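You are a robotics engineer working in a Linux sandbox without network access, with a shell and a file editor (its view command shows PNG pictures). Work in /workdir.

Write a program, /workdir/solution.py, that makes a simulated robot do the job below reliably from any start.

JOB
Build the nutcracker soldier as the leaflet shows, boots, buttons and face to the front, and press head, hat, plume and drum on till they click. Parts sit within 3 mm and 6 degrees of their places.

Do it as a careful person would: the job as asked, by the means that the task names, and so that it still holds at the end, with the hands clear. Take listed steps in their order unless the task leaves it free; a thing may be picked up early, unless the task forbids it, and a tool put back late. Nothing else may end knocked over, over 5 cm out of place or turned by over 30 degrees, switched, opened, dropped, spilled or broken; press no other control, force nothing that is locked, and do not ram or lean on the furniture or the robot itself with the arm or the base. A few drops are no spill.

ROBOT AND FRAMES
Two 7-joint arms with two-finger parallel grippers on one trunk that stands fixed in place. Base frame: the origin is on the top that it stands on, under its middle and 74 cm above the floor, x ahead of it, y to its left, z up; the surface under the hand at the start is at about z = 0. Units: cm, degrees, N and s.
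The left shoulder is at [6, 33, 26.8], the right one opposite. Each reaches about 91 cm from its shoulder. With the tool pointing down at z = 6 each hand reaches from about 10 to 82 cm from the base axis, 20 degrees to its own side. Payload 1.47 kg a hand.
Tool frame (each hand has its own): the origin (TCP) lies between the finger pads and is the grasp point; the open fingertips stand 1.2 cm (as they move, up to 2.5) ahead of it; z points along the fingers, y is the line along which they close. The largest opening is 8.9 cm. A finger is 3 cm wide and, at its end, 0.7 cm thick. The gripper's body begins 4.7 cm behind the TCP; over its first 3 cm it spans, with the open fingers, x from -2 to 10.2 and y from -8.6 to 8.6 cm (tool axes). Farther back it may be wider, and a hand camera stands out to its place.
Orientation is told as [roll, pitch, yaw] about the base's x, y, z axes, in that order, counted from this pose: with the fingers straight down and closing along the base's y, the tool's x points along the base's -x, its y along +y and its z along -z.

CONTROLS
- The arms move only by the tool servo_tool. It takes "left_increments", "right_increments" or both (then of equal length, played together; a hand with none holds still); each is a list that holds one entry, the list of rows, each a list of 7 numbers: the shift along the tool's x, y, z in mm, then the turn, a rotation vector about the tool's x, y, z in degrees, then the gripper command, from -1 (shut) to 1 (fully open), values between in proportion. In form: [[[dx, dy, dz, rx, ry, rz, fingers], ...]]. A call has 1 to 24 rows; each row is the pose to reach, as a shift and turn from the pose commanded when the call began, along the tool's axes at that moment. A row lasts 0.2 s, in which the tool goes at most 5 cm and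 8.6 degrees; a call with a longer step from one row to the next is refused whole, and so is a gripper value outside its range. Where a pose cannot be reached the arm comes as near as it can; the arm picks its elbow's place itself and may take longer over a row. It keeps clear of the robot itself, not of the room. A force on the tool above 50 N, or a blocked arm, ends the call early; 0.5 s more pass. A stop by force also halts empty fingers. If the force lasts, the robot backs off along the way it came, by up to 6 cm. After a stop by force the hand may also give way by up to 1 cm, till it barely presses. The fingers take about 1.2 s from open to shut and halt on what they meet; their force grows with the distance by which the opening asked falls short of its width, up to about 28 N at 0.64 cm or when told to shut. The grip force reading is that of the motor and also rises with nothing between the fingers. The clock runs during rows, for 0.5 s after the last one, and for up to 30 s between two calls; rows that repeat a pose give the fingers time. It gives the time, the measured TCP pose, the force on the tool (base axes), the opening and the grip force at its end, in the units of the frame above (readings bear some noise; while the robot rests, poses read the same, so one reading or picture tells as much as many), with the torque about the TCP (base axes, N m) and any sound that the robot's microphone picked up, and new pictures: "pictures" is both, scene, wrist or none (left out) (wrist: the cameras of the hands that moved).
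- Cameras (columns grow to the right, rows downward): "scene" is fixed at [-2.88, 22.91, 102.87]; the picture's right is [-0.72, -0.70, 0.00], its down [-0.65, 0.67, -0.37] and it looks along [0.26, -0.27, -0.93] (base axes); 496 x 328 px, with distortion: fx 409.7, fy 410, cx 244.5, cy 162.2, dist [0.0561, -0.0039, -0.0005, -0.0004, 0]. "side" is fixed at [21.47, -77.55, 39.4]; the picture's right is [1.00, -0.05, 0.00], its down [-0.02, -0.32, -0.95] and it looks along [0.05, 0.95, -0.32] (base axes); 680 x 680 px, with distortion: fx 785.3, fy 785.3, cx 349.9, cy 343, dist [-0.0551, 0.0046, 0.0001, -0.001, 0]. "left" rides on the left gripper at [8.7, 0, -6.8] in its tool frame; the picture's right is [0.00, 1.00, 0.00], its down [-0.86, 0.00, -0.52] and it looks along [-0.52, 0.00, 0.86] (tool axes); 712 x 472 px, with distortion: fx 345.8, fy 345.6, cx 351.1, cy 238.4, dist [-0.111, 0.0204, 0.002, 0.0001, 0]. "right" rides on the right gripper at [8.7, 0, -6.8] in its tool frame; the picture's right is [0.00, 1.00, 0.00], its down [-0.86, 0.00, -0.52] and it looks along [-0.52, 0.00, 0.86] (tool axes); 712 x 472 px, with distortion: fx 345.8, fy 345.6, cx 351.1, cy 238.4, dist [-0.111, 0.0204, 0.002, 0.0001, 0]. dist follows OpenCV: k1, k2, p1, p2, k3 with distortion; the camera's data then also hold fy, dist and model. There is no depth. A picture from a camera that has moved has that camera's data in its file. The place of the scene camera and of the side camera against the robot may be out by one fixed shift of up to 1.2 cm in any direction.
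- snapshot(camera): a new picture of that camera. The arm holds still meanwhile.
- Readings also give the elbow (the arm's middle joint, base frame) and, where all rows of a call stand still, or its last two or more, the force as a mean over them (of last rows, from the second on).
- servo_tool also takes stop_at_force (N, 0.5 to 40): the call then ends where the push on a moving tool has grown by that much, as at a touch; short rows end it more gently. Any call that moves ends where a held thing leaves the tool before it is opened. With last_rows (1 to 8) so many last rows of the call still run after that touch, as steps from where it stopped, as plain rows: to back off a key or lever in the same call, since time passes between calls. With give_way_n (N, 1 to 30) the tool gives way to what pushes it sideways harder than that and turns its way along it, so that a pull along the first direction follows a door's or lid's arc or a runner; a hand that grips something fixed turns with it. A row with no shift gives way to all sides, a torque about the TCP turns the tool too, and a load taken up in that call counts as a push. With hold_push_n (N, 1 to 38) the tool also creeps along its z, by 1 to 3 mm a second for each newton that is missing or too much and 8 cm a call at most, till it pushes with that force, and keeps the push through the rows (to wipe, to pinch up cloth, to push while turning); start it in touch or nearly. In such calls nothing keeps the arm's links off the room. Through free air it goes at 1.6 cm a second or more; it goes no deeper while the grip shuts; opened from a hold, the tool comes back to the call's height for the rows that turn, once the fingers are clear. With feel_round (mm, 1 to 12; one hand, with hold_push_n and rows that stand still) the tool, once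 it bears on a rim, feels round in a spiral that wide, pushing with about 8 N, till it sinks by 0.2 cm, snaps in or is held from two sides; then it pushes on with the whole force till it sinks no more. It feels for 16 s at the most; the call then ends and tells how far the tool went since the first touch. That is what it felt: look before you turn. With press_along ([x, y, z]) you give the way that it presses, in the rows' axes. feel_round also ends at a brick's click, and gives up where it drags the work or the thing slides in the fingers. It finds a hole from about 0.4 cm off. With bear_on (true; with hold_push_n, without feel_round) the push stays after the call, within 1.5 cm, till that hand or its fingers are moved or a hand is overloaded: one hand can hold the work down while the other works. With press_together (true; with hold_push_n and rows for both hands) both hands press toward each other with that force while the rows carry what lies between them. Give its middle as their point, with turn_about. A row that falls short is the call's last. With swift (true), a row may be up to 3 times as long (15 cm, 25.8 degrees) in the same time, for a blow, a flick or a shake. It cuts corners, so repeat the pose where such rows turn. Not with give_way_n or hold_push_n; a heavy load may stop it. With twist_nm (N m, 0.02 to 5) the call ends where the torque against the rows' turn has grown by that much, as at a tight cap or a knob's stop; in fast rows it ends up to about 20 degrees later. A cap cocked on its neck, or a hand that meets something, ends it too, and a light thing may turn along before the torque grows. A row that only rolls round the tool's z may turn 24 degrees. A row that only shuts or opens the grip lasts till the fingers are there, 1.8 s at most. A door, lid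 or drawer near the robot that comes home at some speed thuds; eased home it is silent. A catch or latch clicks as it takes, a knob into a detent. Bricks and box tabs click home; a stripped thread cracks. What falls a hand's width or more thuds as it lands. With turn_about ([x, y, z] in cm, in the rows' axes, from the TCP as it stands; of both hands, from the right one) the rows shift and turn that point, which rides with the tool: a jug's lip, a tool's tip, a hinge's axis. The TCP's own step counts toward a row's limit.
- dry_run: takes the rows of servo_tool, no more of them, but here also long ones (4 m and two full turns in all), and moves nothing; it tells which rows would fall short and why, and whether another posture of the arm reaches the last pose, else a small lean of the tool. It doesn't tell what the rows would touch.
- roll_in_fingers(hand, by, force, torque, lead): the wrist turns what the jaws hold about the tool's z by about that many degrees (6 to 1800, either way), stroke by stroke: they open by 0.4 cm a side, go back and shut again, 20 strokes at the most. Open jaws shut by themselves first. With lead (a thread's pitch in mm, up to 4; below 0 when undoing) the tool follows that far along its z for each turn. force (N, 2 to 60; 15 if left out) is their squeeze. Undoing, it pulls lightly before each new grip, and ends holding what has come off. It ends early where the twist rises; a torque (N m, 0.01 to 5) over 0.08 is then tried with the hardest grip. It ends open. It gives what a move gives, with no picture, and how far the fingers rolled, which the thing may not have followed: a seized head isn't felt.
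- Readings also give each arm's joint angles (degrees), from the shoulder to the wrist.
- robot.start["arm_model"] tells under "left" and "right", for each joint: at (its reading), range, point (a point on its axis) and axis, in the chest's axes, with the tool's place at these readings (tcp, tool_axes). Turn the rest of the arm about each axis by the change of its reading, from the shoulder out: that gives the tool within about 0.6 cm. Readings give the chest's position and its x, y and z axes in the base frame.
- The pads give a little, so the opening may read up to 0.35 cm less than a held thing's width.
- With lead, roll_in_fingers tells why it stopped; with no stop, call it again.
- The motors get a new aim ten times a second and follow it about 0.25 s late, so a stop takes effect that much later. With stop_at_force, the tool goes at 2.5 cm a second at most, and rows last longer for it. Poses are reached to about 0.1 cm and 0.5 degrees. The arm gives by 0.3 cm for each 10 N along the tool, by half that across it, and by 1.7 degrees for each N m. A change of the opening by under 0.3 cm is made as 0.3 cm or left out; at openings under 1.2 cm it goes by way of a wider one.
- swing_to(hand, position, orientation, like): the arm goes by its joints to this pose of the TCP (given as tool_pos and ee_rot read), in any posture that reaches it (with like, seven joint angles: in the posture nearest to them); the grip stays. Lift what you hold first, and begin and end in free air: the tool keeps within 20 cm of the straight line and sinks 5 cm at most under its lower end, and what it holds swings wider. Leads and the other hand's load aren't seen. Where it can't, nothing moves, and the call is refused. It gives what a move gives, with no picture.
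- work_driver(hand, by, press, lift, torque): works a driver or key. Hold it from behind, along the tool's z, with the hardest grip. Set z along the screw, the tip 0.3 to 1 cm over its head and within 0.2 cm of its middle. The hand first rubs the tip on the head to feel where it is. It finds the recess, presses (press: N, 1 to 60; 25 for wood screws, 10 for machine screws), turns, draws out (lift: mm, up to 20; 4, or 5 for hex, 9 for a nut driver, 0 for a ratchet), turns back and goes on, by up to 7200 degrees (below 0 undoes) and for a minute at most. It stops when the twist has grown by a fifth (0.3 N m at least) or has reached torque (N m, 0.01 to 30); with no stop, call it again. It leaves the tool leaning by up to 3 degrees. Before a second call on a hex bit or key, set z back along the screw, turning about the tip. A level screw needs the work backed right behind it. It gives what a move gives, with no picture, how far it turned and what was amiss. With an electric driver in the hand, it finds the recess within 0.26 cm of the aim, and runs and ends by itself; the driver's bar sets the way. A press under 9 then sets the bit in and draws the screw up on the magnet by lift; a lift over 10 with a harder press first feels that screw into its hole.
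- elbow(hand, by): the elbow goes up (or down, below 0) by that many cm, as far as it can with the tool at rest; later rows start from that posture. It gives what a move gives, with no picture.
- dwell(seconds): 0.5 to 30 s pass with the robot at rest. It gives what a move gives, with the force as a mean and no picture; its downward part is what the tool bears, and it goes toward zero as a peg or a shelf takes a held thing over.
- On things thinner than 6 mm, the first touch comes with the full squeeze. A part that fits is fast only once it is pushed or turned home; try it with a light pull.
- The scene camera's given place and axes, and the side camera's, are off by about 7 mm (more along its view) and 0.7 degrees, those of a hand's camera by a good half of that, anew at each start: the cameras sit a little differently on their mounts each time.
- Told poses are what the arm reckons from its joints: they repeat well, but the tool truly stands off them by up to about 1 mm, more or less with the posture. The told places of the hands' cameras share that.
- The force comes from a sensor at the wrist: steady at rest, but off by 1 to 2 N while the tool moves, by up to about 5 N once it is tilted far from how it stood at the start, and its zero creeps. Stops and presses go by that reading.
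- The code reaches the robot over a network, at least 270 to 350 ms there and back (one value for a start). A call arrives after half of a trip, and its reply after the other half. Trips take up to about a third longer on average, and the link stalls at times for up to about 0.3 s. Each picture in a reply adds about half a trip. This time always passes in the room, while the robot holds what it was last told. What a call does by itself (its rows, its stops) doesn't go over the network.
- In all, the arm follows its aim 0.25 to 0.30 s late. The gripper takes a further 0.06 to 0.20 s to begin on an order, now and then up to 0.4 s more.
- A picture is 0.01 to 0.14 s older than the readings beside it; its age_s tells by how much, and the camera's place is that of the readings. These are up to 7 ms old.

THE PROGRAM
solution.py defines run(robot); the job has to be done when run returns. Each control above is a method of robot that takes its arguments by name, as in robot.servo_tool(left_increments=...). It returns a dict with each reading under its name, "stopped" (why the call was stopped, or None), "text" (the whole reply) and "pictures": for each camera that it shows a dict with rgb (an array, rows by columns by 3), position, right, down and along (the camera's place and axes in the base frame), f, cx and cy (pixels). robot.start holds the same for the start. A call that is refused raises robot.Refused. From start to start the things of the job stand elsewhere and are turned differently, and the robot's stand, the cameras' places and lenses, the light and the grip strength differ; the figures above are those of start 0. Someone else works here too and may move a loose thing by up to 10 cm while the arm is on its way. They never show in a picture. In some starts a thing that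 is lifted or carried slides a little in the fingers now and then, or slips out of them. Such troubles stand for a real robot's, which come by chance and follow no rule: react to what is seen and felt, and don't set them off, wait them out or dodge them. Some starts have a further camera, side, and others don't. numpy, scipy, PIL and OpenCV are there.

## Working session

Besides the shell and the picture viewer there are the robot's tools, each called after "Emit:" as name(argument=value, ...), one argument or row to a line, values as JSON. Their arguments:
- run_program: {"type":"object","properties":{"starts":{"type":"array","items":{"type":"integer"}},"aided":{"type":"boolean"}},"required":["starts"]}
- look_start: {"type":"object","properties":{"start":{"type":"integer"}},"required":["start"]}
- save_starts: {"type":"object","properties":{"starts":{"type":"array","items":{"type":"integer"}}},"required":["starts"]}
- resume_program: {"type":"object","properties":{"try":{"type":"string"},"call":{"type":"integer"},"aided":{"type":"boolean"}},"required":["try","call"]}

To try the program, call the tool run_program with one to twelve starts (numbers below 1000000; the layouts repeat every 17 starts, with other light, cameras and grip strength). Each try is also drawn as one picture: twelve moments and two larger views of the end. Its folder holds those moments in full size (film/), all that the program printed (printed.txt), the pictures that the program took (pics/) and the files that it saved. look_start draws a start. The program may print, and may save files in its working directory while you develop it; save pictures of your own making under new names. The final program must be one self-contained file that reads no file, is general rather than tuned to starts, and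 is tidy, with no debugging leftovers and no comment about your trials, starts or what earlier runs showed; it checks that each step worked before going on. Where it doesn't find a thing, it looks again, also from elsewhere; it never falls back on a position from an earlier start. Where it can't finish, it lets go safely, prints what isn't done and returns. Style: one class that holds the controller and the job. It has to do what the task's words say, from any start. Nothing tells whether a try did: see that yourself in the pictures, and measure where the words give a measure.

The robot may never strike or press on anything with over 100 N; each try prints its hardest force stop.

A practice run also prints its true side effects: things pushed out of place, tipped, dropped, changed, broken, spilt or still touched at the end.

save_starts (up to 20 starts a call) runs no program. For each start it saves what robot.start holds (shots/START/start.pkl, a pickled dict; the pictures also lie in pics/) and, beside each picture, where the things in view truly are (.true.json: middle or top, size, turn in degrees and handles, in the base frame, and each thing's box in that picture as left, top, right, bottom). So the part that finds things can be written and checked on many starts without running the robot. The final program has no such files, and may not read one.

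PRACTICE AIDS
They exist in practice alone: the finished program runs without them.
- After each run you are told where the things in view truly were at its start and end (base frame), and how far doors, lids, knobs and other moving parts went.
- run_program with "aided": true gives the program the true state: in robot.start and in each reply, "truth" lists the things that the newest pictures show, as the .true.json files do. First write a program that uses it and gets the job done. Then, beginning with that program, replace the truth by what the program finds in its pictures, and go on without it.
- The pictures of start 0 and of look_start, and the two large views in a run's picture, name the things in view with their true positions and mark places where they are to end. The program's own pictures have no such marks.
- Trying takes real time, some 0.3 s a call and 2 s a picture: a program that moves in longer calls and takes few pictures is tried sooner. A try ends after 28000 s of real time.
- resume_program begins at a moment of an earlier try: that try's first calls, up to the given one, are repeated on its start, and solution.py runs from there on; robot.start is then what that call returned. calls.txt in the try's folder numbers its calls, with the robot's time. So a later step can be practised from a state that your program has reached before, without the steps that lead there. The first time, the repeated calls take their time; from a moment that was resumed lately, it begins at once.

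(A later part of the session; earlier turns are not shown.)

```bash
cd /workdir/dev; wc -l p*.py dev.py; cat p0_head.py p0b_shapes.py
```

```text
   263 p0_head.py
   424 p0b_shapes.py
    18 p1_class.py
   393 p2_motion.py
   251 p3_vision.py
   315 p4_job.py
   304 p5_do.py
    42 dev.py
  2010 total
"""Builds the nutcracker soldier with two arms.

Lengths are in cm and angles in degrees. Poses are 4 x 4 matrices in the base frame. In a
part's own frame z runs up its axis from its lowest point and its front faces -y.
"""
from itertools import product
from types import SimpleNamespace as Record

import cv2
import numpy as np
from scipy import ndimage
from scipy.spatial import ConvexHull
from scipy.spatial.distance import cdist
from scipy.spatial.transform import Rotation

HANDS = ("left", "right")
OTHER = {"left": "right", "right": "left"}
X, Y, Z = np.eye(3)
TOOL_DOWN = np.diag([-1.0, 1.0, -1.0, 1.0])
FULL_OPENING = 8.9
TRAVEL_FLOOR = 30.0  # a hand and its load swing above this height
HAND_MARGIN = 0.7    # room wanted round the body of a hand
ARM_MARGIN = 1.5     # room wanted round the links of an arm
PARKED = np.array([80.0, -6.0, -135.0, 38.0, 0.0, 135.0, 0.0])  # joints: high up on the arm's own side
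TABLE_MIDDLE, TABLE_HALF = np.array([27.0, 8.0]), np.array([33.0, 48.0])

# Paints. ROOM is any dull colour, ANY is any colour at all, and the last two are patterns.
TABLE, GREEN, RED, BLUE, BLACK, WHITE, GOLD, WOOD, SKIN, HOLE, ROOM, ANY, BUSY, BRUSHES = range(14)

# A paint's colour as logarithms against the table's: lightness, red/green and blue/green.
# Then its spread in lightness, in depth of colour and in hue.
COLOURS = np.array([[-0.03, 0.002, -0.003, 0.20, 0.04, 0.025], [-0.38, -0.45, -0.30, 0.32, 0.17, 0.05],
                    [-0.60, 0.95, 0.04, 0.34, 0.25, 0.07], [-0.65, -0.21, 0.31, 0.27, 0.16, 0.06],
                    [-0.95, 0.00, 0.035, 0.34, 0.07, 0.05], [0.33, 0.012, -0.03, 0.27, 0.045, 0.03],
                    [-0.40, 0.22, -0.68, 0.38, 0.19, 0.06], [0.10, 0.13, -0.23, 0.32, 0.05, 0.035],
                    [0.00, 0.19, -0.20, 0.36, 0.07, 0.045], [-1.20, 0.00, -0.01, 0.30, 0.30, 0.30]])


# ---------------------------------------------------------------------------- geometry

def shift(x=0.0, y=0.0, z=0.0):
    pose = np.eye(4)
    pose[:3, 3] = x, y, z
    return pose


def turn(axis, degrees):
    pose = np.eye(4)
    pose[:3, :3] = cv2.Rodrigues(np.asarray(axis, float) * np.radians(degrees))[0]
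    return pose


def frame(x_axis, y_axis, z_axis, origin):
    pose = np.eye(4)
    pose[:3] = np.column_stack([x_axis, y_axis, z_axis, origin])
    return pose


def inverse(pose):
    return np.linalg.inv(pose)


def unit(v):
    v = np.asarray(v, float)
    return v / np.maximum(np.linalg.norm(v, axis=-1, keepdims=True), 1e-9)


def transform(pose, points):
    """Points (..., n, 3) taken through poses (..., 4, 4)."""
    points = np.asarray(points, float)
    if points.ndim == 1:
        return pose[..., :3, :3] @ points + pose[..., :3, 3]
    return points @ np.swapaxes(pose[..., :3, :3], -1, -2) + pose[..., None, :3, 3]


def rotation_vector(pose):
    """The turn of poses (..., 4, 4) as rotation vectors in degrees."""
    flat = Rotation.from_matrix(pose[..., :3, :3].reshape(-1, 3, 3)).as_rotvec(degrees=True)
    return flat.reshape(pose.shape[:-2] + (3,))


def gap(a, b):
    """Distance and angle between poses."""
    step = inverse(a) @ b
    return (np.linalg.norm(step[..., :3, 3], axis=-1),
            np.linalg.norm(rotation_vector(step), axis=-1))


def angle_between(u, v):
    return np.degrees(np.arccos(np.clip(np.sum(unit(u) * unit(v), -1), -1, 1)))


def wrap(degrees):
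    return (degrees + 180.0) % 360.0 - 180.0


def densify(path, length, angle):
    """Waypoints (..., k, 4, 4) with poses put in between, at most so far apart."""
    path = np.asarray(path)
    poses = [path[..., 0, :, :]]
    for k in range(path.shape[-3] - 1):
        a, b = path[..., k, :, :], path[..., k + 1, :, :]
        step = inverse(a) @ b
        spin = rotation_vector(step)
        count = int(np.ceil(max(np.linalg.norm(step[..., :3, 3], axis=-1).max() / length,
                                np.linalg.norm(spin, axis=-1).max() / angle, 1e-3)))
        for share in np.arange(1, count + 1) / count:
            part = np.broadcast_to(np.eye(4), step.shape).copy()
            part[..., :3, 3] = share * step[..., :3, 3]
            part[..., :3, :3] = Rotation.from_rotvec(
                share * spin.reshape(-1, 3), degrees=True).as_matrix().reshape(part[..., :3, :3].shape)
            poses.append(a @ part)
    return np.stack(poses, axis=-3)


# ----------------------------------------------------------------------- convex solids

def solid(points, paint):
    """The convex hull of the points, with its planes, edges and triangles."""
    points = np.asarray(points, float)
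    hull = ConvexHull(points)
    planes = hull.equations
    face, corner = np.nonzero(hull.neighbors > np.arange(len(planes))[:, None])
    sides = np.stack([planes[face], planes[hull.neighbors[face, corner]]], 1)
    ends = hull.simplices[face[:, None], (corner[:, None] + [1, 2]) % 3]
    bend = angle_between(sides[:, 0, :3], sides[:, 1, :3])
    centre = (points.min(0) + points.max(0)) / 2
    return Record(pose=np.eye(4), paint=paint, points=points, centre=centre,
                  reach=np.linalg.norm(points - centre, axis=1).max(),
                  planes=np.unique(planes.round(5), axis=0).astype(np.float32),
                  ends=points[ends[bend > 0.5]], sides=sides[bend > 0.5], sharp=bend[bend > 0.5] > 55,
                  triangles=points[hull.simplices], normals=planes[:, :3])


def lathe(profile, paint=ROOM, at=np.eye(4), arc=None, sides=28):
    """A profile of (radius, z) turned about the z axis; an arc is counted from the front."""
    if arc is None:
        angles = np.arange(sides) * 2 * np.pi / sides
    else:
        angles = np.radians(np.linspace(*arc, 3 + int((arc[1] - arc[0]) / 12)))
    swell = 2 / (1 + np.cos((angles[1] - angles[0]) / 2))
    return solid(transform(at, [(swell * radius * np.sin(angle), -swell * radius * np.cos(angle), z)
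                                for radius, z in profile for angle in angles]), paint)


def rod(z0, z1, radius, paint=ROOM, at=np.eye(4), arc=None, sides=28):
    return lathe([(radius, z0), (radius, z1)], paint, at, arc, sides)


def block(xs, ys, zs, paint=ROOM, at=np.eye(4), rounding=0.0):
    spans = np.array([xs, ys, zs], float)
    signs = np.array(list(product((-1, 1), repeat=3)))
    corners = spans.mean(1) + signs * ((spans[:, 1] - spans[:, 0]) / 2 - rounding)
    outward = unit(list(product((0, 1), repeat=3))[1:]) * 1.04 if rounding else np.zeros((1, 3))
    return solid(transform(at, (corners[:, None] + rounding * signs[:, None] * outward).reshape(-1, 3)), paint)


def placed(solids, pose):
    return [Record(**{**vars(one), "pose": pose @ one.pose}) for one in solids]


def distance_to(solids, points, horizon=12.0):
    """Signed distance from points (..., 3) to the nearest solid, cut off at the horizon."""
    flat = points.reshape(-1, 3)
    nearest = np.full(len(flat), horizon)
    if solids:
        centres = np.array([transform(one.pose, one.centre) for one in solids])
        for one, away in zip(solids, cdist(centres, flat)):
            near = np.flatnonzero(away - one.reach < nearest)
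            local = (flat[near] - one.pose[:3, 3]) @ one.pose[:3, :3]
            signed = (one.planes[:, :3] @ local.T + one.planes[:, 3:]).max(0)
            nearest[near] = np.minimum(nearest[near], np.maximum(signed, away[near] - one.reach))
    return nearest.reshape(points.shape[:-1])


def cast(solids, camera, spots):
    """Depth, paint and surface normal (camera axes) of what is seen at the spots (n, 2)."""
    rays = np.column_stack([spots, np.ones(len(spots))]).astype(np.float32)
    lengths = np.linalg.norm(rays, axis=1)
    rise = rays @ camera[2, :3]
    depth = -camera[2, 3] / np.minimum(rise, -1e-3)
    on_table = np.abs(transform(camera, rays * depth[:, None])[:, :2] - TABLE_MIDDLE) < TABLE_HALF
    paint = np.where(on_table.all(1), TABLE, ROOM)
    normal = np.tile(camera[2, :3], (len(rays), 1))
    into_camera = inverse(camera)
    for one in solids:
        pose = into_camera @ one.pose
        centre = transform(pose, one.centre)
        near = np.flatnonzero(np.maximum(rays @ centre / lengths, 0) ** 2 > centre @ centre - one.reach ** 2)
        if not len(near):
            continue
        facing = (one.planes[:, :3] @ pose[:3, :3].T).astype(np.float32)
        offset = one.planes[:, 3] - facing @ pose[:3, 3].astype(np.float32)
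        nearness = (facing / -np.where(np.abs(offset) < 1e-5, 1e-5, offset)[:, None]) @ rays[near].T
        front = offset > 0
        if not front.any() or front.all():
            continue
        enter = nearness[front].min(0)
        hit = (enter > nearness[~front].max(0)) & (enter * depth[near] > 1)
        depth[near[hit]], paint[near[hit]] = 1 / enter[hit], one.paint
        normal[near[hit]] = facing[front][nearness[front][:, hit].argmin(0)]
    return depth, paint, normal


def outline(one, eye, spacing):
    """Points along a solid's sharp edges and its silhouette from the eye, with their directions."""
    facing = one.sides @ np.append(transform(inverse(one.pose), eye), 1) > 0
    ends = one.ends[(facing[:, 0] != facing[:, 1]) | (facing.all(1) & one.sharp)]
    lengths = np.linalg.norm(ends[:, 1] - ends[:, 0], axis=1)
    stations = np.arange(spacing / 2, lengths.sum(), spacing)
    edge = np.searchsorted(np.cumsum(lengths), stations)
    along = unit(ends[edge, 1] - ends[edge, 0])
    points = ends[edge, 1] - (np.cumsum(lengths)[edge] - stations)[:, None] * along
    return transform(one.pose, points), along @ one.pose[:3, :3].T


# ------------------------------------------------------------------- the robot's shape

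CAMERA_MOUNT = shift(8.7, 0, -6.8) @ turn(Y, -31.1) @ turn(Z, 90)

# The camera post between the arms, and the feet of the arms.
STAND = [rod(0, 8.6, 5.4, sides=16), block((-12.6, 7.9), (-2.8, 2.8), (8.4, 11.2)),
         rod(0, 90, 2.1, at=shift(-0.3, 0, 10.5) @ turn(Y, -15.0), sides=12)]
STAND += [one for y in (33, -33) for one in placed(
    [rod(0, 1.2, 6.5, sides=16), rod(0, 24, 5.0, sides=16), block((-10, 0), (-3, 3), (0, 6))], shift(6, y))]
LINK = block((-5, 5), (-5, 5), (-5, 5), rounding=3.5)


def fingertip(opening):
    """How far the fingertips stand ahead of the TCP: the fingers ride on swinging links."""
    return np.sqrt(5.47 ** 2 - (opening / 2 - 0.95) ** 2) - 3.0


def hand_balls(opening):
    """Balls (x, y, z, radius) in the tool frame that cover a hand and the room it needs."""
    tip, half = fingertip(opening), opening / 2
    knuckle = np.array([half + 1.1, tip - 4.1])
    corner = np.array([np.interp(opening, [0, 4.5, 8.9], [4.4, 6.3, 7.7]),
                       np.interp(opening, [0, 4.5, 8.9], [-4.1, -4.8, -6.5])])
    finger = [(x, half + 0.33, tip - back, 0.36)
              for x in (-1.25, -0.42, 0.42, 1.25) for back in (0.33, 1.0, 1.8, 2.6, 3.4)]
    finger += [(x, half + 0.8, tip - back, 0.65) for x in (-0.35, 0.35) for back in (1.5, 2.3, 3.1)]
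    finger += [(x, knuckle[0] - 0.2, knuckle[1] - back, 0.85) for x in (-0.8, 0.8) for back in (0, 1.3)]
    finger += [(0, *(knuckle + share * (corner - knuckle)), 1.2) for share in (0.33, 0.66, 1.0)]
    body = [(x, y, -5.9, 1.3) for x in (-1.0, 0.4, 1.8) for y in (0.7, 2.2, 3.7)]
    body += [(0.3, 2.5, -8.0, 3.0), (0.2, 1.6, -11.0, 3.7), (0, 0.8, -14.0, 4.1),
             (0, 0.9, -17.0, 4.3), (-4.3, 0.7, -9.2, 1.9), (-4.3, 0.7, -10.8, 1.9),
             (9.5, 0, -8.0, 2.3), (7.2, 0, -9.9, 1.0), (5.3, 0, -11.0, 1.0)]
    side = np.vstack([finger, np.array(body) + [0, 0, 0, HAND_MARGIN]])
    return np.vstack([side, (side * [1, -1, 1, 1])[side[:, 1] > 0]])


def hand_solids(opening):
    """What a hand hides from a camera, in the tool frame."""
    tip, half = fingertip(opening), opening / 2
    solids = [block((-2.3, 3.1), (-5.2, 5.2), (-22, -4.5)), block((3, 11.4), (-2, 2), (-12, -9.5))]
    for side in (-1, 1):
        solids.append(block((-1.7, 1.7), sorted(side * np.array([half - 0.15, half + 0.9])), (tip - 4, tip + 0.2)))
        solids.append(block((-1.1, 1.1), sorted(side * np.array([half, half + 1.5])), (tip - 4, tip - 0.7)))
        solids.append(block((-1.7, 1.7), sorted(side * np.array([half, half + 3.6])), (-6, tip - 3.1)))
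    return solids


# --------------------------------------------------------------------------- the things

def rounded(radius, z, bend):
    """The profile of a rounded end at z; the bend is below 0 at a lower end."""
    return [(radius - abs(bend) * (1 - np.cos(angle)), z - bend * (1 - np.sin(angle)))
            for angle in np.radians([0, 30, 60, 90])]


def peg(root, end, radius=0.4, chamfer=0.1, at=np.eye(4)):
    profile = [(radius, root), (radius, end - np.sign(end - root) * chamfer), (radius - chamfer, end)]
    return lathe(profile, SKIN, at, sides=16)


def bore(x, y, z, radius):
    return rod(z - 0.1, z + 0.003, radius, HOLE, shift(x, y), sides=16)


def dot(radius, degrees, z, size, paint):
    """A round mark on a cylinder, so many degrees from its front."""
    ring = np.arange(12) * np.pi / 6
    angles = np.radians(degrees) + size * np.cos(ring) / radius
    return solid(np.column_stack([radius * np.sin(angles), -radius * np.cos(angles),
                                  z + size * np.sin(ring)]), paint)


def bound(z0, z1, radius, at=np.eye(4)):
    return rod(z0, z1, radius, at=at, sides=16)


DIRECTIONS = unit([step for step in product(range(-3, 4), repeat=3) if max(np.abs(step)) == 3]).astype(np.float32)


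def exposed(solids, points):
    """From which of the directions (d, n) no solid hides the points."""
    hidden = np.zeros((len(DIRECTIONS), len(points)), bool)
    for one in solids:
        outside = (points @ one.planes[:, :3].T + one.planes[:, 3]).astype(np.float32)
        for row, rate in zip(hidden, DIRECTIONS @ one.planes[:, :3].T + 1e-5):
            crossing = -outside / rate
            row |= crossing[:, rate < 0].max(1, initial=0) < crossing[:, rate > 0].min(1)
    return ~hidden


def sampled(solids, whole, grain):
    """Points about a grain apart on the bare surface of some solids of a whole."""
    random = np.random.default_rng(0)
    surface = []
    for one in solids:
        areas = np.linalg.norm(np.cross(*(one.triangles[:, 1:] - one.triangles[:, :1]).swapaxes(0, 1)), axis=1) / 2
        face = np.searchsorted(np.cumsum(areas), np.arange(grain ** 2 / 2, areas.sum(), grain ** 2))
        points = np.einsum("ni,nij->nj", random.dirichlet([1, 1, 1], len(face)), one.triangles[face])
        bare = (distance_to(whole, points + 0.03 * one.normals[face]) > 0.028) & (one.paint != ANY)
        surface.append(np.column_stack([points, one.normals[face], np.full(len(face), one.paint)])[bare])
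    surface = np.vstack(surface)
    return Record(grain=grain, points=surface[:, :3], normals=surface[:, 3:6], paints=surface[:, 6].astype(int),
                  exposed=exposed(whole, surface[:, :3] + 0.08 * surface[:, 3:6]))
< truncated lines 330-426 >
....4, 2.9)),
    "drum": shape(
        [rod(0, 2.4, 1.8, BLUE), rod(0.01, 0.35, 1.84, GOLD), rod(2.4, 2.75, 1.84, GOLD),
         rod(2.4, 2.77, 1.77, WHITE)],
        [bound(0, 2.8, 1.82)], ([BLUE, WHITE], 2.2), drum_balls(0, 2.8, 1.82),
        grain=0.4, tilts=(88, 92), turns_freely=True, width=3.65, shaft=(0.1, 2.7), holds=(1.7, 2.1, 2.5)),
    "plume": shape(
        [peg(1.2, 0, 0.3, 0.08), rod(1.2, 1.46, 0.7, GOLD, sides=16),
         lathe([(0.69, 1.46), (0.71, 2.45), (0.56, 3.2), (0.08, 3.86)], WHITE, sides=16)],
        [bound(0, 1.2, 0.3), bound(1.2, 3.86, 0.7)], ([WHITE], 2.5), column(0.35, 1.0, 0.3) + column(1.9, 3.1, 0.7),
        grain=0.2, tilts=(70, 110), turns_freely=True, width=1.4, shaft=(1.2, 2.9), holds=(2.3, 2.7, 3.1)),
    "staff": shape(
        [rod(0, 13.4, 0.3, GOLD, sides=16), lathe([(0.68, 13.4), (0.7, 14.8), (0.18, 15.6)], GOLD, sides=16)],
        [bound(0, 13.4, 0.3), bound(13.4, 15.6, 0.7)], ([GOLD], 9.0), column(0.35, 13.0, 0.32) + column(14, 14.9, 0.7),
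        grain=0.3, tilts=(86, 90), turns_freely=True, width=0.6, shaft=(3.0, 13.0), holds=(6.0, 8.0, 10.0)),
}

# In the order in which they are looked for, with the regions of those that are only in the way.
THINGS = ("plinth", "rack", "leaflet", "tin", "staff", "plume", "coat", "hat", "drum", "head",
          "one leg", "other leg", "one arm", "other arm", "glass")
REGIONS = {"leaflet": ((42, 74), (-14, 26)), "tin": ((18, 54), (-54, -26)), "glass": ((18, 56), (42, 74))}
RACK_HOLES = {"leg": (-7, RACK_TOP - 1.3), "arm": (0, 0.5), "staff": (7, 0.5), "plume": (7, RACK_TOP - 1.2)}
# Where fingertips press on a part that clicks: the height on it and their opening.
PRESS_AT = {"head": (3.8, 1.4), "hat": (3.8, 0.0), "plume": (3.6, 0.5), "drum": (2.77, 0.0)}
PARTS_REGION = ((-6, 62), (-42, 58))


def seat_on(base, offset, depth, way=Z, clicks=False, any_spin=False):
    """Where a part goes: its pose on a base, how deep its joint is and the way out of it."""
    return Record(base=base, offset=offset, depth=depth, way=way, clicks=clicks, any_spin=any_spin)


# The steps of the leaflet.
STEPS = {
    "leg": [seat_on("plinth", shift(x, 0.8, PLINTH_TOP - 1.3), 1.3) for x in (1.25, -1.25)],
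    "coat": [seat_on("plinth", shift(0, 0.8, 8.8), 1.3)],
    "arm": [seat_on("coat", turn(Z, side) @ shift(3.45, 0, -0.9), 1.6, way=X) for side in (0, 180)],
    "head": [seat_on("coat", shift(z=6.4), 1.3, clicks=True)],
    "hat": [seat_on("head", shift(z=3.8), 1.3, clicks=True)],
    "plume": [seat_on("hat", shift(z=2.6), 1.2, clicks=True)],
    "staff": [seat_on("plinth", shift(-5.6, -1.2, 0.5), 1.3)],
    "drum": [seat_on("plinth", shift(4.3, -2.8, PLINTH_TOP), 1.3, clicks=True)],
}


# ------------------------------------------------------------------------------ grasps

GAPE, RELEASE = 1.6, 1.1  # how much wider than a part the fingers open to take it and to let it go
# Where a peg is tried, beside its place as seen. The figure rides up over an arm's peg that is a
# little high, but is pushed away by one that is low.
PEG_OFFSETS = np.array([(0, 0, 0), (0, 0, 0), (0.12, 0, 0), (-0.12, 0, 0), (0, 0.12, 0), (0, -0.12, 0)])
ARM_OFFSETS = np.array([(0, 0, 0.09), (0, 0, 0.17), (0, 0, 0.03), (0, 0.08, 0.12), (0, -0.08, 0.12), (0, 0, 0.26)])
SLANTS = np.arange(-120, 121, 15)
AZIMUTHS = np.arange(0, 360, 15)


def grasp_choices(shape_, pose):
    """Tool poses in a part's frame by slant, azimuth and place on the pads, and their costs.

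    The fingers always close across the part's axis. Of a part that lies at this pose, one
    azimuth has them close level.
    """
    tip = fingertip(shape_.width)
    places = np.array([shift(aside, 0, hold) for hold in shape_.holds for aside in np.arange(-1.5, 1.6, 0.15)])
    planar = places @ spins(Y, SLANTS)[:, None] @ TOOL_DOWN @ shift(z=1.2 - tip)
    x, _, z = np.moveaxis(transform(inverse(planar), np.outer(np.arange(*shape_.shaft, 0.1), Z)), -1, 0)
    inside = np.minimum(np.minimum(1.5 - np.abs(x), tip - z), z - tip + 3.8).clip(0, 0.7)
    contact = inside.sum(-1) / 7
    cost = np.where((contact > 0.35) & (inside.max(-1) > 0.38), 1.1 / (contact + 0.05), np.inf)
    body = hand_balls(shape_.width)
    body = body[body[:, 2] < -4]
    cost[(distance_to(shape_.bounds, transform(planar, body[:, :3])) < body[:, 3] - 0.4).any(-1)] = np.inf
    level = np.degrees(np.arctan2(pose[2, 1], pose[2, 0])) if abs(pose[2, 2]) < 0.97 else 0.0
    grasps = spins(Z, AZIMUTHS + (level + 7.5) % 15 - 7.5)[:, None] @ planar[:, None]
    cost = np.repeat(cost[:, None] + np.abs(SLANTS + 5)[:, None, None] / 120, len(AZIMUTHS), 1)
    proud = shape_.points[np.hypot(*shape_.points[:, :2].T) > shape_.width / 2 + 0.1]
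    x, y, z = np.moveaxis(transform(inverse(grasps), proud), -1, 0)
    cost[((np.abs(x) < 1.8) & (np.abs(y) > shape_.width / 2 + 0.1) & (z < tip + 0.3)).any(-1)] = np.inf
    eye = transform(grasps, CAMERA_MOUNT[:3, 3]) - [0, 0, shape_.holds[0]]
    front, easy = shape_.front
    cost += np.maximum(angle_between(eye, front) - easy, 0) / 30 + np.maximum(35 - angle_between(eye, Z), 0) / 25
    return grasps, cost


def moved_by(poses, steps):
    """Poses (..., 4, 4) shifted by steps (..., 3) along the base's axes."""
    poses = np.array(poses)
    poses[..., :3, 3] += steps
    return poses


# ---------------------------------------------------------------------------- pictures

# How far (cm and degrees) a camera may be off in one picture, and on its mount.
ARM_SLACK = np.array([0.025] * 3 + [0.035] * 3)
MOUNT_SLACK = np.array([0.35, 0.35, 0.6, 0.35, 0.35, 0.35])
# How far a held part may be off: in a firm grip, and once it has slid in the fingers.
FIRM = np.array([0.04, 0.06, 0.04, 0.6, 0.6, 3.0])
SLIPPED = np.array([0.3, 0.05, 0.5, 0.6, 5.0, 6.0])
EDGE_WEIGHT = 1.0  # per pixel squared; neighbouring edge points share their errors
GRID_STEP = 1 / 190
GRID = np.stack(np.meshgrid(np.arange(-215, 216), np.arange(-135, 136)), -1) * GRID_STEP


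def to_pixels(view, spots):
    """Pixels for spots, which are (x / z, y / z) in the camera's axes."""
    k1, k2, p1, p2, k3 = view.distortion
    x, y = spots[..., 0], spots[..., 1]
    r = x * x + y * y
    scale = 1 + r * (k1 + r * (k2 + r * k3))
    bent = np.stack([x * scale + 2 * p1 * x * y + p2 * (r + 2 * x * x),
                     y * scale + 2 * p2 * x * y + p1 * (r + 2 * y * y)], -1)
    return (bent * view.focal + view.middle).astype(np.float32)


def in_picture(view, spots, border):
    pixels = to_pixels(view, spots)
    return ((pixels > border) & (pixels < np.array(view.rgb.shape[1::-1]) - 1 - border)
            & (np.abs(spots) < 1.25)).all(-1)


def tones(rgb):
    logs = np.log(np.maximum(rgb, 0).astype(np.float32) + 10)
    return np.stack([logs.mean(-1), logs[..., 0] - logs[..., 1], logs[..., 2] - logs[..., 1]], -1)


def paint_costs(tone):
    """How unlikely tones (..., 3) are for each paint up to ANY, along a new first axis."""
    costs = []
    for light, red, blue, *spreads in COLOURS.tolist():
        along = unit([red, blue]).tolist()
        d_red, d_blue = tone[..., 1] - red, tone[..., 2] - blue
        offsets = tone[..., 0] - light, d_red * along[0] + d_blue * along[1], d_blue * along[0] - d_red * along[1]
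        square = sum((offset / spread) ** 2 for offset, spread in zip(offsets, spreads))
        costs.append(np.minimum(3.5 * np.log1p(square / 4) + float(np.log(np.prod(spreads))), 0))
    costs.append(np.minimum.reduce([costs[paint] for paint in (TABLE, BLACK, WHITE, WOOD, SKIN)]))
    costs.append(np.minimum.reduce(costs))
    return np.array(costs, np.float32)


def rate_colours(view):
    """Fills in the cost of each paint over the grid, against the table as this picture shows it."""
    pixels = to_pixels(view, GRID)
    tone = tones(cv2.remap(cv2.GaussianBlur(view.rgb, (0, 0), 0.7), pixels, None, cv2.INTER_LINEAR))
    bare = (view.behind == TABLE) & (view.depth > 0)
    bare = bare if bare.sum() > 2000 else view.depth > 20
    hue = np.median(tone[bare], axis=0)[1:]
    bare &= np.abs(tone[..., 1:] - hue).sum(-1) < 0.15
    usual = np.median(tone[bare], axis=0)
    local, offset = np.zeros_like(tone[::4, ::4]), (tone - usual)[::4, ::4]
    for tolerance in (0.6, 0.3, 0.2):
        weight = bare[::4, ::4, None] * np.exp(-((offset - local)[..., :1] / tolerance) ** 2)
        local = (ndimage.gaussian_filter(weight * offset, (6, 6, 0))
                 / (ndimage.gaussian_filter(weight, (6, 6, 0)) + 0.03))
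    view.table = usual + cv2.resize(local, tone.shape[1::-1])
    costs = paint_costs(tone - view.table)
    slope = ndimage.gaussian_filter(ndimage.gaussian_gradient_magnitude(tone[..., 0], 1.0), 1.5)
    reddening = ndimage.white_tophat(ndimage.gaussian_filter(tone[..., 1], 1.0), 15)
    patterns = np.clip([np.log(slope / 0.022 + 1e-3), (reddening - 0.05) / 0.06], -1.0, 2.0)
    view.costs = np.concatenate([costs, np.take_along_axis(costs, view.behind[None], 0) - patterns]).astype(np.float16)


def grid_cells(camera, points):
    """The grid cell in which each point appears (0 if in none), and its depth."""
    seen = transform(inverse(camera).astype(np.float32), points)
    depth = np.maximum(seen[..., 2], 1)
    rows, columns = GRID.shape[:2]
    column_ = (seen[..., 0] / (depth * GRID_STEP) + columns / 2).astype(int)
    row = (seen[..., 1] / (depth * GRID_STEP) + rows / 2).astype(int)
    inside = (column_ > 0) & (column_ < columns) & (row > 0) & (row < rows) & (depth > 3)
    return np.where(inside, row * columns + column_, 0), depth


def gain_at(view, paints, cells, depth):
    """How much better the paints explain these cells than what is known to be there."""
    costs = view.costs.reshape(len(view.costs), -1)
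    gain = costs[view.behind.ravel()[cells], cells].astype(np.float32) - costs[paints, cells]
    free = view.depth.ravel()[cells] > depth - 0.4
    return np.clip(gain, -3, 3) * free, free


def model_edges(solids, scene, view, camera):
    """The edges that these solids should show in the view, with the paints on either side."""
    pixel = 1 / view.focal[0]
    eye = camera[:3, 3]
    spacing = 4 * pixel * np.linalg.norm(transform(solids[0].pose, solids[0].centre) - eye)
    points, along = map(np.vstack, zip(*[outline(one, eye, spacing) for one in solids]))
    seen = transform(inverse(camera), points)
    spots = seen[:, :2] / np.maximum(seen[:, 2:], 0.1)
    keep = (seen[:, 2] > 3) & in_picture(view, spots, 6)
    points, seen, spots, along = points[keep], seen[keep], spots[keep], along[keep] @ camera[:3, :3]
    across = unit(along[:, :2] - spots * along[:, 2:])[:, ::-1] * [1, -1]
    probes = spots + pixel * np.array([-1.8, -0.4, 0, 0.4, 1.8])[:, None, None] * across
    depth, paint, normal = (found.reshape(5, len(spots), *found.shape[1:])
                            for found in cast(scene, camera, probes.reshape(-1, 2)))
    contrast = ((paint[1] != paint[3]) | (angle_between(normal[1], normal[3]) > 60)
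                | (np.abs(depth[1] - depth[3]) > 1))
    keep = (depth[2] > seen[:, 2] - 0.12) & (paint[0] == paint[1]) & (paint[3] == paint[4]) & contrast
    return Record(points=points[keep], spots=spots[keep], across=across[keep], paints=paint[::4, keep])


def match_edges(view, edges, reach):
    """Finds each edge in the picture within so many pixels: sets its 'found' and its 'weight'."""
    pixel, count = 1 / view.focal[0], len(edges.spots)
    offsets = np.arange(-reach - 3, reach + 3.1, 0.5)
    probes = edges.spots[:, None] + pixel * offsets[:, None] * edges.across[:, None]
    aside = 1.2 * pixel * edges.across[:, None, ::-1] * [-1, 1]
    profile = np.mean([cv2.remap(view.rgb, to_pixels(view, probes + side * aside), None, cv2.INTER_CUBIC,
                                 borderMode=cv2.BORDER_REPLICATE) for side in (-1, 0, 1)], axis=0)
    slope = 2 * np.linalg.norm(ndimage.gaussian_filter1d(profile, 1.6, axis=1, order=1), axis=2)
    strength = slope / (profile.mean(2) + 30)
    table = cv2.remap(view.table, ((edges.spots[:, None] - GRID[0, 0]) / GRID_STEP).astype(np.float32), None,
                      cv2.INTER_NEAREST, borderMode=cv2.BORDER_REPLICATE)
    costs, each = paint_costs(tones(profile) - table), np.arange(count)
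    doubt = 0
    for paints, step in zip(np.minimum(edges.paints, ANY), (4, -4)):
        excess = np.roll(costs[paints, each] - costs[ANY], step, axis=1)
        doubt += np.minimum(excess, np.where(np.isin(paints, (TABLE, ROOM)), 2.0, 4.0)[:, None])
    peaks = (slope >= np.roll(slope, 1, 1)) & (slope > np.roll(slope, -1, 1)) & (np.abs(offsets) <= reach)
    merit = peaks * np.minimum(strength, 0.1) * np.exp(-(offsets / reach) ** 2 - 0.4 * doubt)
    best = merit.argmax(1).clip(1, len(offsets) - 2)
    before, here, after = (slope[each, best + step] for step in (-1, 0, 1))
    offset = offsets[best] + 0.25 * (before - after) / np.minimum(before - 2 * here + after, -1e-6)
    edges.found = edges.spots + pixel * offset.clip(-reach, reach)[:, None] * edges.across
    edges.weight = (np.clip((strength[each, best] - 0.015) / 0.04, 0, 1) * (merit[each, best] > 0)
                    / (1 + (doubt[each, best] / 4) ** 2))


def edge_rates(view, edges, pose):
    """Sets the edges' misses in pixels; gives their rates for the thing, the view and the mount."""
    seen = transform(pose, edges.points)
    spots = seen[:, :2] / seen[:, 2:]
    edges.miss = view.focal[0] * np.sum((edges.found - spots) * edges.across, 1)
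    rate = view.focal[0] * np.column_stack([edges.across, -np.sum(edges.across * spots, 1)]) / seen[:, 2:]
    own = rate @ pose[:3, :3]
    camera = -np.hstack([rate, np.radians(np.cross(seen, rate))])
    return np.hstack([own, np.radians(np.cross(edges.points, own)), camera, camera])


def twist(six):
    """A pose from a shift and a rotation vector."""
    return shift(*six[:3]) @ turn(six[3:], 1.0)


def untwist(pose):
    return np.concatenate([pose[:3, 3], rotation_vector(pose)])


def spins(axis, degrees):
    poses = np.tile(np.eye(4), (len(degrees), 1, 1))
    poses[:, :3, :3] = Rotation.from_rotvec(np.outer(degrees, axis), degrees=True).as_matrix()
    return poses


def distinct(shape_, poses, merit, count):
    """The indices of the best poses that differ clearly from each other."""
    marks = transform(poses, [(0, 0, 0), (0, 0, shape_.height), (0, 0 if shape_.turns_freely else -2, 0)])
    chosen, merit = [], np.array(merit, float)
    while len(chosen) < count and np.isfinite(merit).any():
        chosen.append(merit.argmax())
        merit[np.linalg.norm(marks - marks[chosen[-1]], axis=2).max(1) < 1.2] = -np.inf
    return np.array(chosen)


def resting(shape_, rests):
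    """Poses on the table for rests (n, 5): x and y of the key, heading, tilt and spin."""
    poses = spins(Z, rests[:, 2]) @ spins(X, rests[:, 3]) @ spins(Z, rests[:, 4])
    poses[:, :2, 3] = rests[:, :2] - shape_.key[1] * poses[:, :2, 2]
    poses[:, 2, 3] = -(poses[:, 2, :3] @ shape_.corners.T).min(1)
    return poses
```

Emit:
run_program(
  starts=[12,5],
  aided=true,
)

```text
start 12: the program ran to its end; ended at 980 s after 339 calls; force stops 0; side effects: none; picture: runs/010_start12/film.png
truly, at the start (base frame, cm): nutcracker plinth middle [38.0, -0.9, 1.6], turned 2.0 degrees; booted leg middle [30.1, 18.5, 2.8], turned 41.0 degrees; booted leg middle [52.9, 33.1, 4.8], turned 140.0 degrees; soldier coat middle [21.5, -7.9, 3.9], turned -105.0 degrees; soldier arm middle [21.3, 34.7, 3.7], turned -50.0 degrees; soldier arm middle [46.2, 11.4, 3.7], turned 32.0 degrees; gilt staff middle [43.7, 24.1, 8.3], turned -90.0 degrees; soldier head middle [17.4, -16.4, 2.6], turned -105.0 degrees; soldier hat middle [45.2, -12.6, 1.9], turned -88.0 degrees; hat plume middle [43.5, 30.0, 3.2], turned -90.0 degrees; toy drum middle [26.6, -20.9, 1.4], turned -83.0 degrees; art brush middle [44.8, 56.5, 12.5], turned 5.0 degrees; art brush middle [45.5, 55.5, 12.6], turned 8.0 degrees; art brush middle [44.0, 53.2, 12.6], turned -72.0 degrees; art brush middle [45.0, 53.8, 12.6], turned -40.0 degrees; tall glass middle [43.3, 55.1, 7.5], turned -90.0 degrees
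truly, at the end (base frame, cm): nutcracker plinth middle [38.1, -0.8, 1.6], turned 1.0 degrees; booted leg middle [39.4, -0.5, 5.3], turned 9.0 degrees; booted leg middle [36.8, -0.5, 5.3], turned 2.0 degrees; soldier coat middle [38.0, 0.0, 12.7], turned -1.0 degrees; soldier arm middle [35.4, 0.0, 11.6], turned 179.0 degrees; soldier arm middle [40.7, -0.1, 11.6], turned -3.0 degrees; gilt staff middle [43.7, 24.1, 8.3], turned -90.0 degrees; soldier head middle [17.4, -16.4, 2.6], turned -105.0 degrees; soldier hat middle [45.2, -12.6, 1.9], turned -88.0 degrees; hat plume middle [43.5, 30.0, 3.2], turned -90.0 degrees; toy drum middle [26.6, -20.9, 1.4], turned -83.0 degrees
Not done: staff, plume, hat, drum, head, other arm
clock 980 real 1048

start 5: the program ran to its end; ended at 1444 s after 453 calls; force stops 0; side effects: none; picture: runs/010_start5/film.png
truly, at the start (base frame, cm): nutcracker plinth middle [35.5, -1.6, 1.6], turned -51.0 degrees; booted leg middle [18.5, 26.1, 2.3], turned 108.0 degrees; booted leg middle [45.1, 18.5, 4.8], turned 63.0 degrees; soldier coat middle [31.8, -35.5, 3.9], turned -39.0 degrees; soldier arm middle [15.0, 4.2, 3.7], turned -111.0 degrees; soldier arm middle [17.7, 17.1, 3.7], turned -109.0 degrees; gilt staff middle [38.1, 22.3, 8.3], turned -90.0 degrees; soldier head middle [24.2, -16.5, 2.6], turned -78.0 degrees; soldier hat middle [21.1, -6.4, 1.9], turned -91.0 degrees; hat plume middle [38.2, 28.3, 3.2], turned -90.0 degrees; toy drum middle [36.0, -18.3, 1.4], turned -80.0 degrees; nutcracker leaflet middle [58.3, 2.9, 13.3], turned -89.0 degrees; drying rack middle [31.1, 25.4, 1.2], turned -90.0 degrees; art brush middle [39.0, 48.2, 12.6], turned -72.0 degrees; art brush middle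 [40.0, 48.8, 12.6], turned -40.0 degrees; art brush middle [40.5, 50.5, 12.6], turned 8.0 degrees
truly, at the end (base frame, cm): nutcracker plinth middle [35.6, -1.6, 1.6], turned -51.0 degrees; booted leg middle [35.0, -0.4, 5.3], turned -48.0 degrees; booted leg middle [36.6, -2.4, 5.3], turned -50.0 degrees; soldier coat middle [36.2, -1.1, 12.7], turned -50.0 degrees; soldier arm middle [38.0, -3.1, 11.6], turned -50.0 degrees; soldier arm middle [34.5, 0.9, 11.6], turned 131.0 degrees; gilt staff middle [38.1, 22.3, 8.3], turned -90.0 degrees; soldier head middle [36.0, -1.2, 17.8], turned -49.0 degrees; soldier hat middle [36.2, -1.1, 20.9], turned -98.0 degrees; hat plume middle [38.2, 28.3, 3.2], turned -90.0 degrees; toy drum middle [36.0, -18.3, 1.4], turned -80.0 degrees
Not done: staff, plume, hat, drum
clock 1444 real 1507
```

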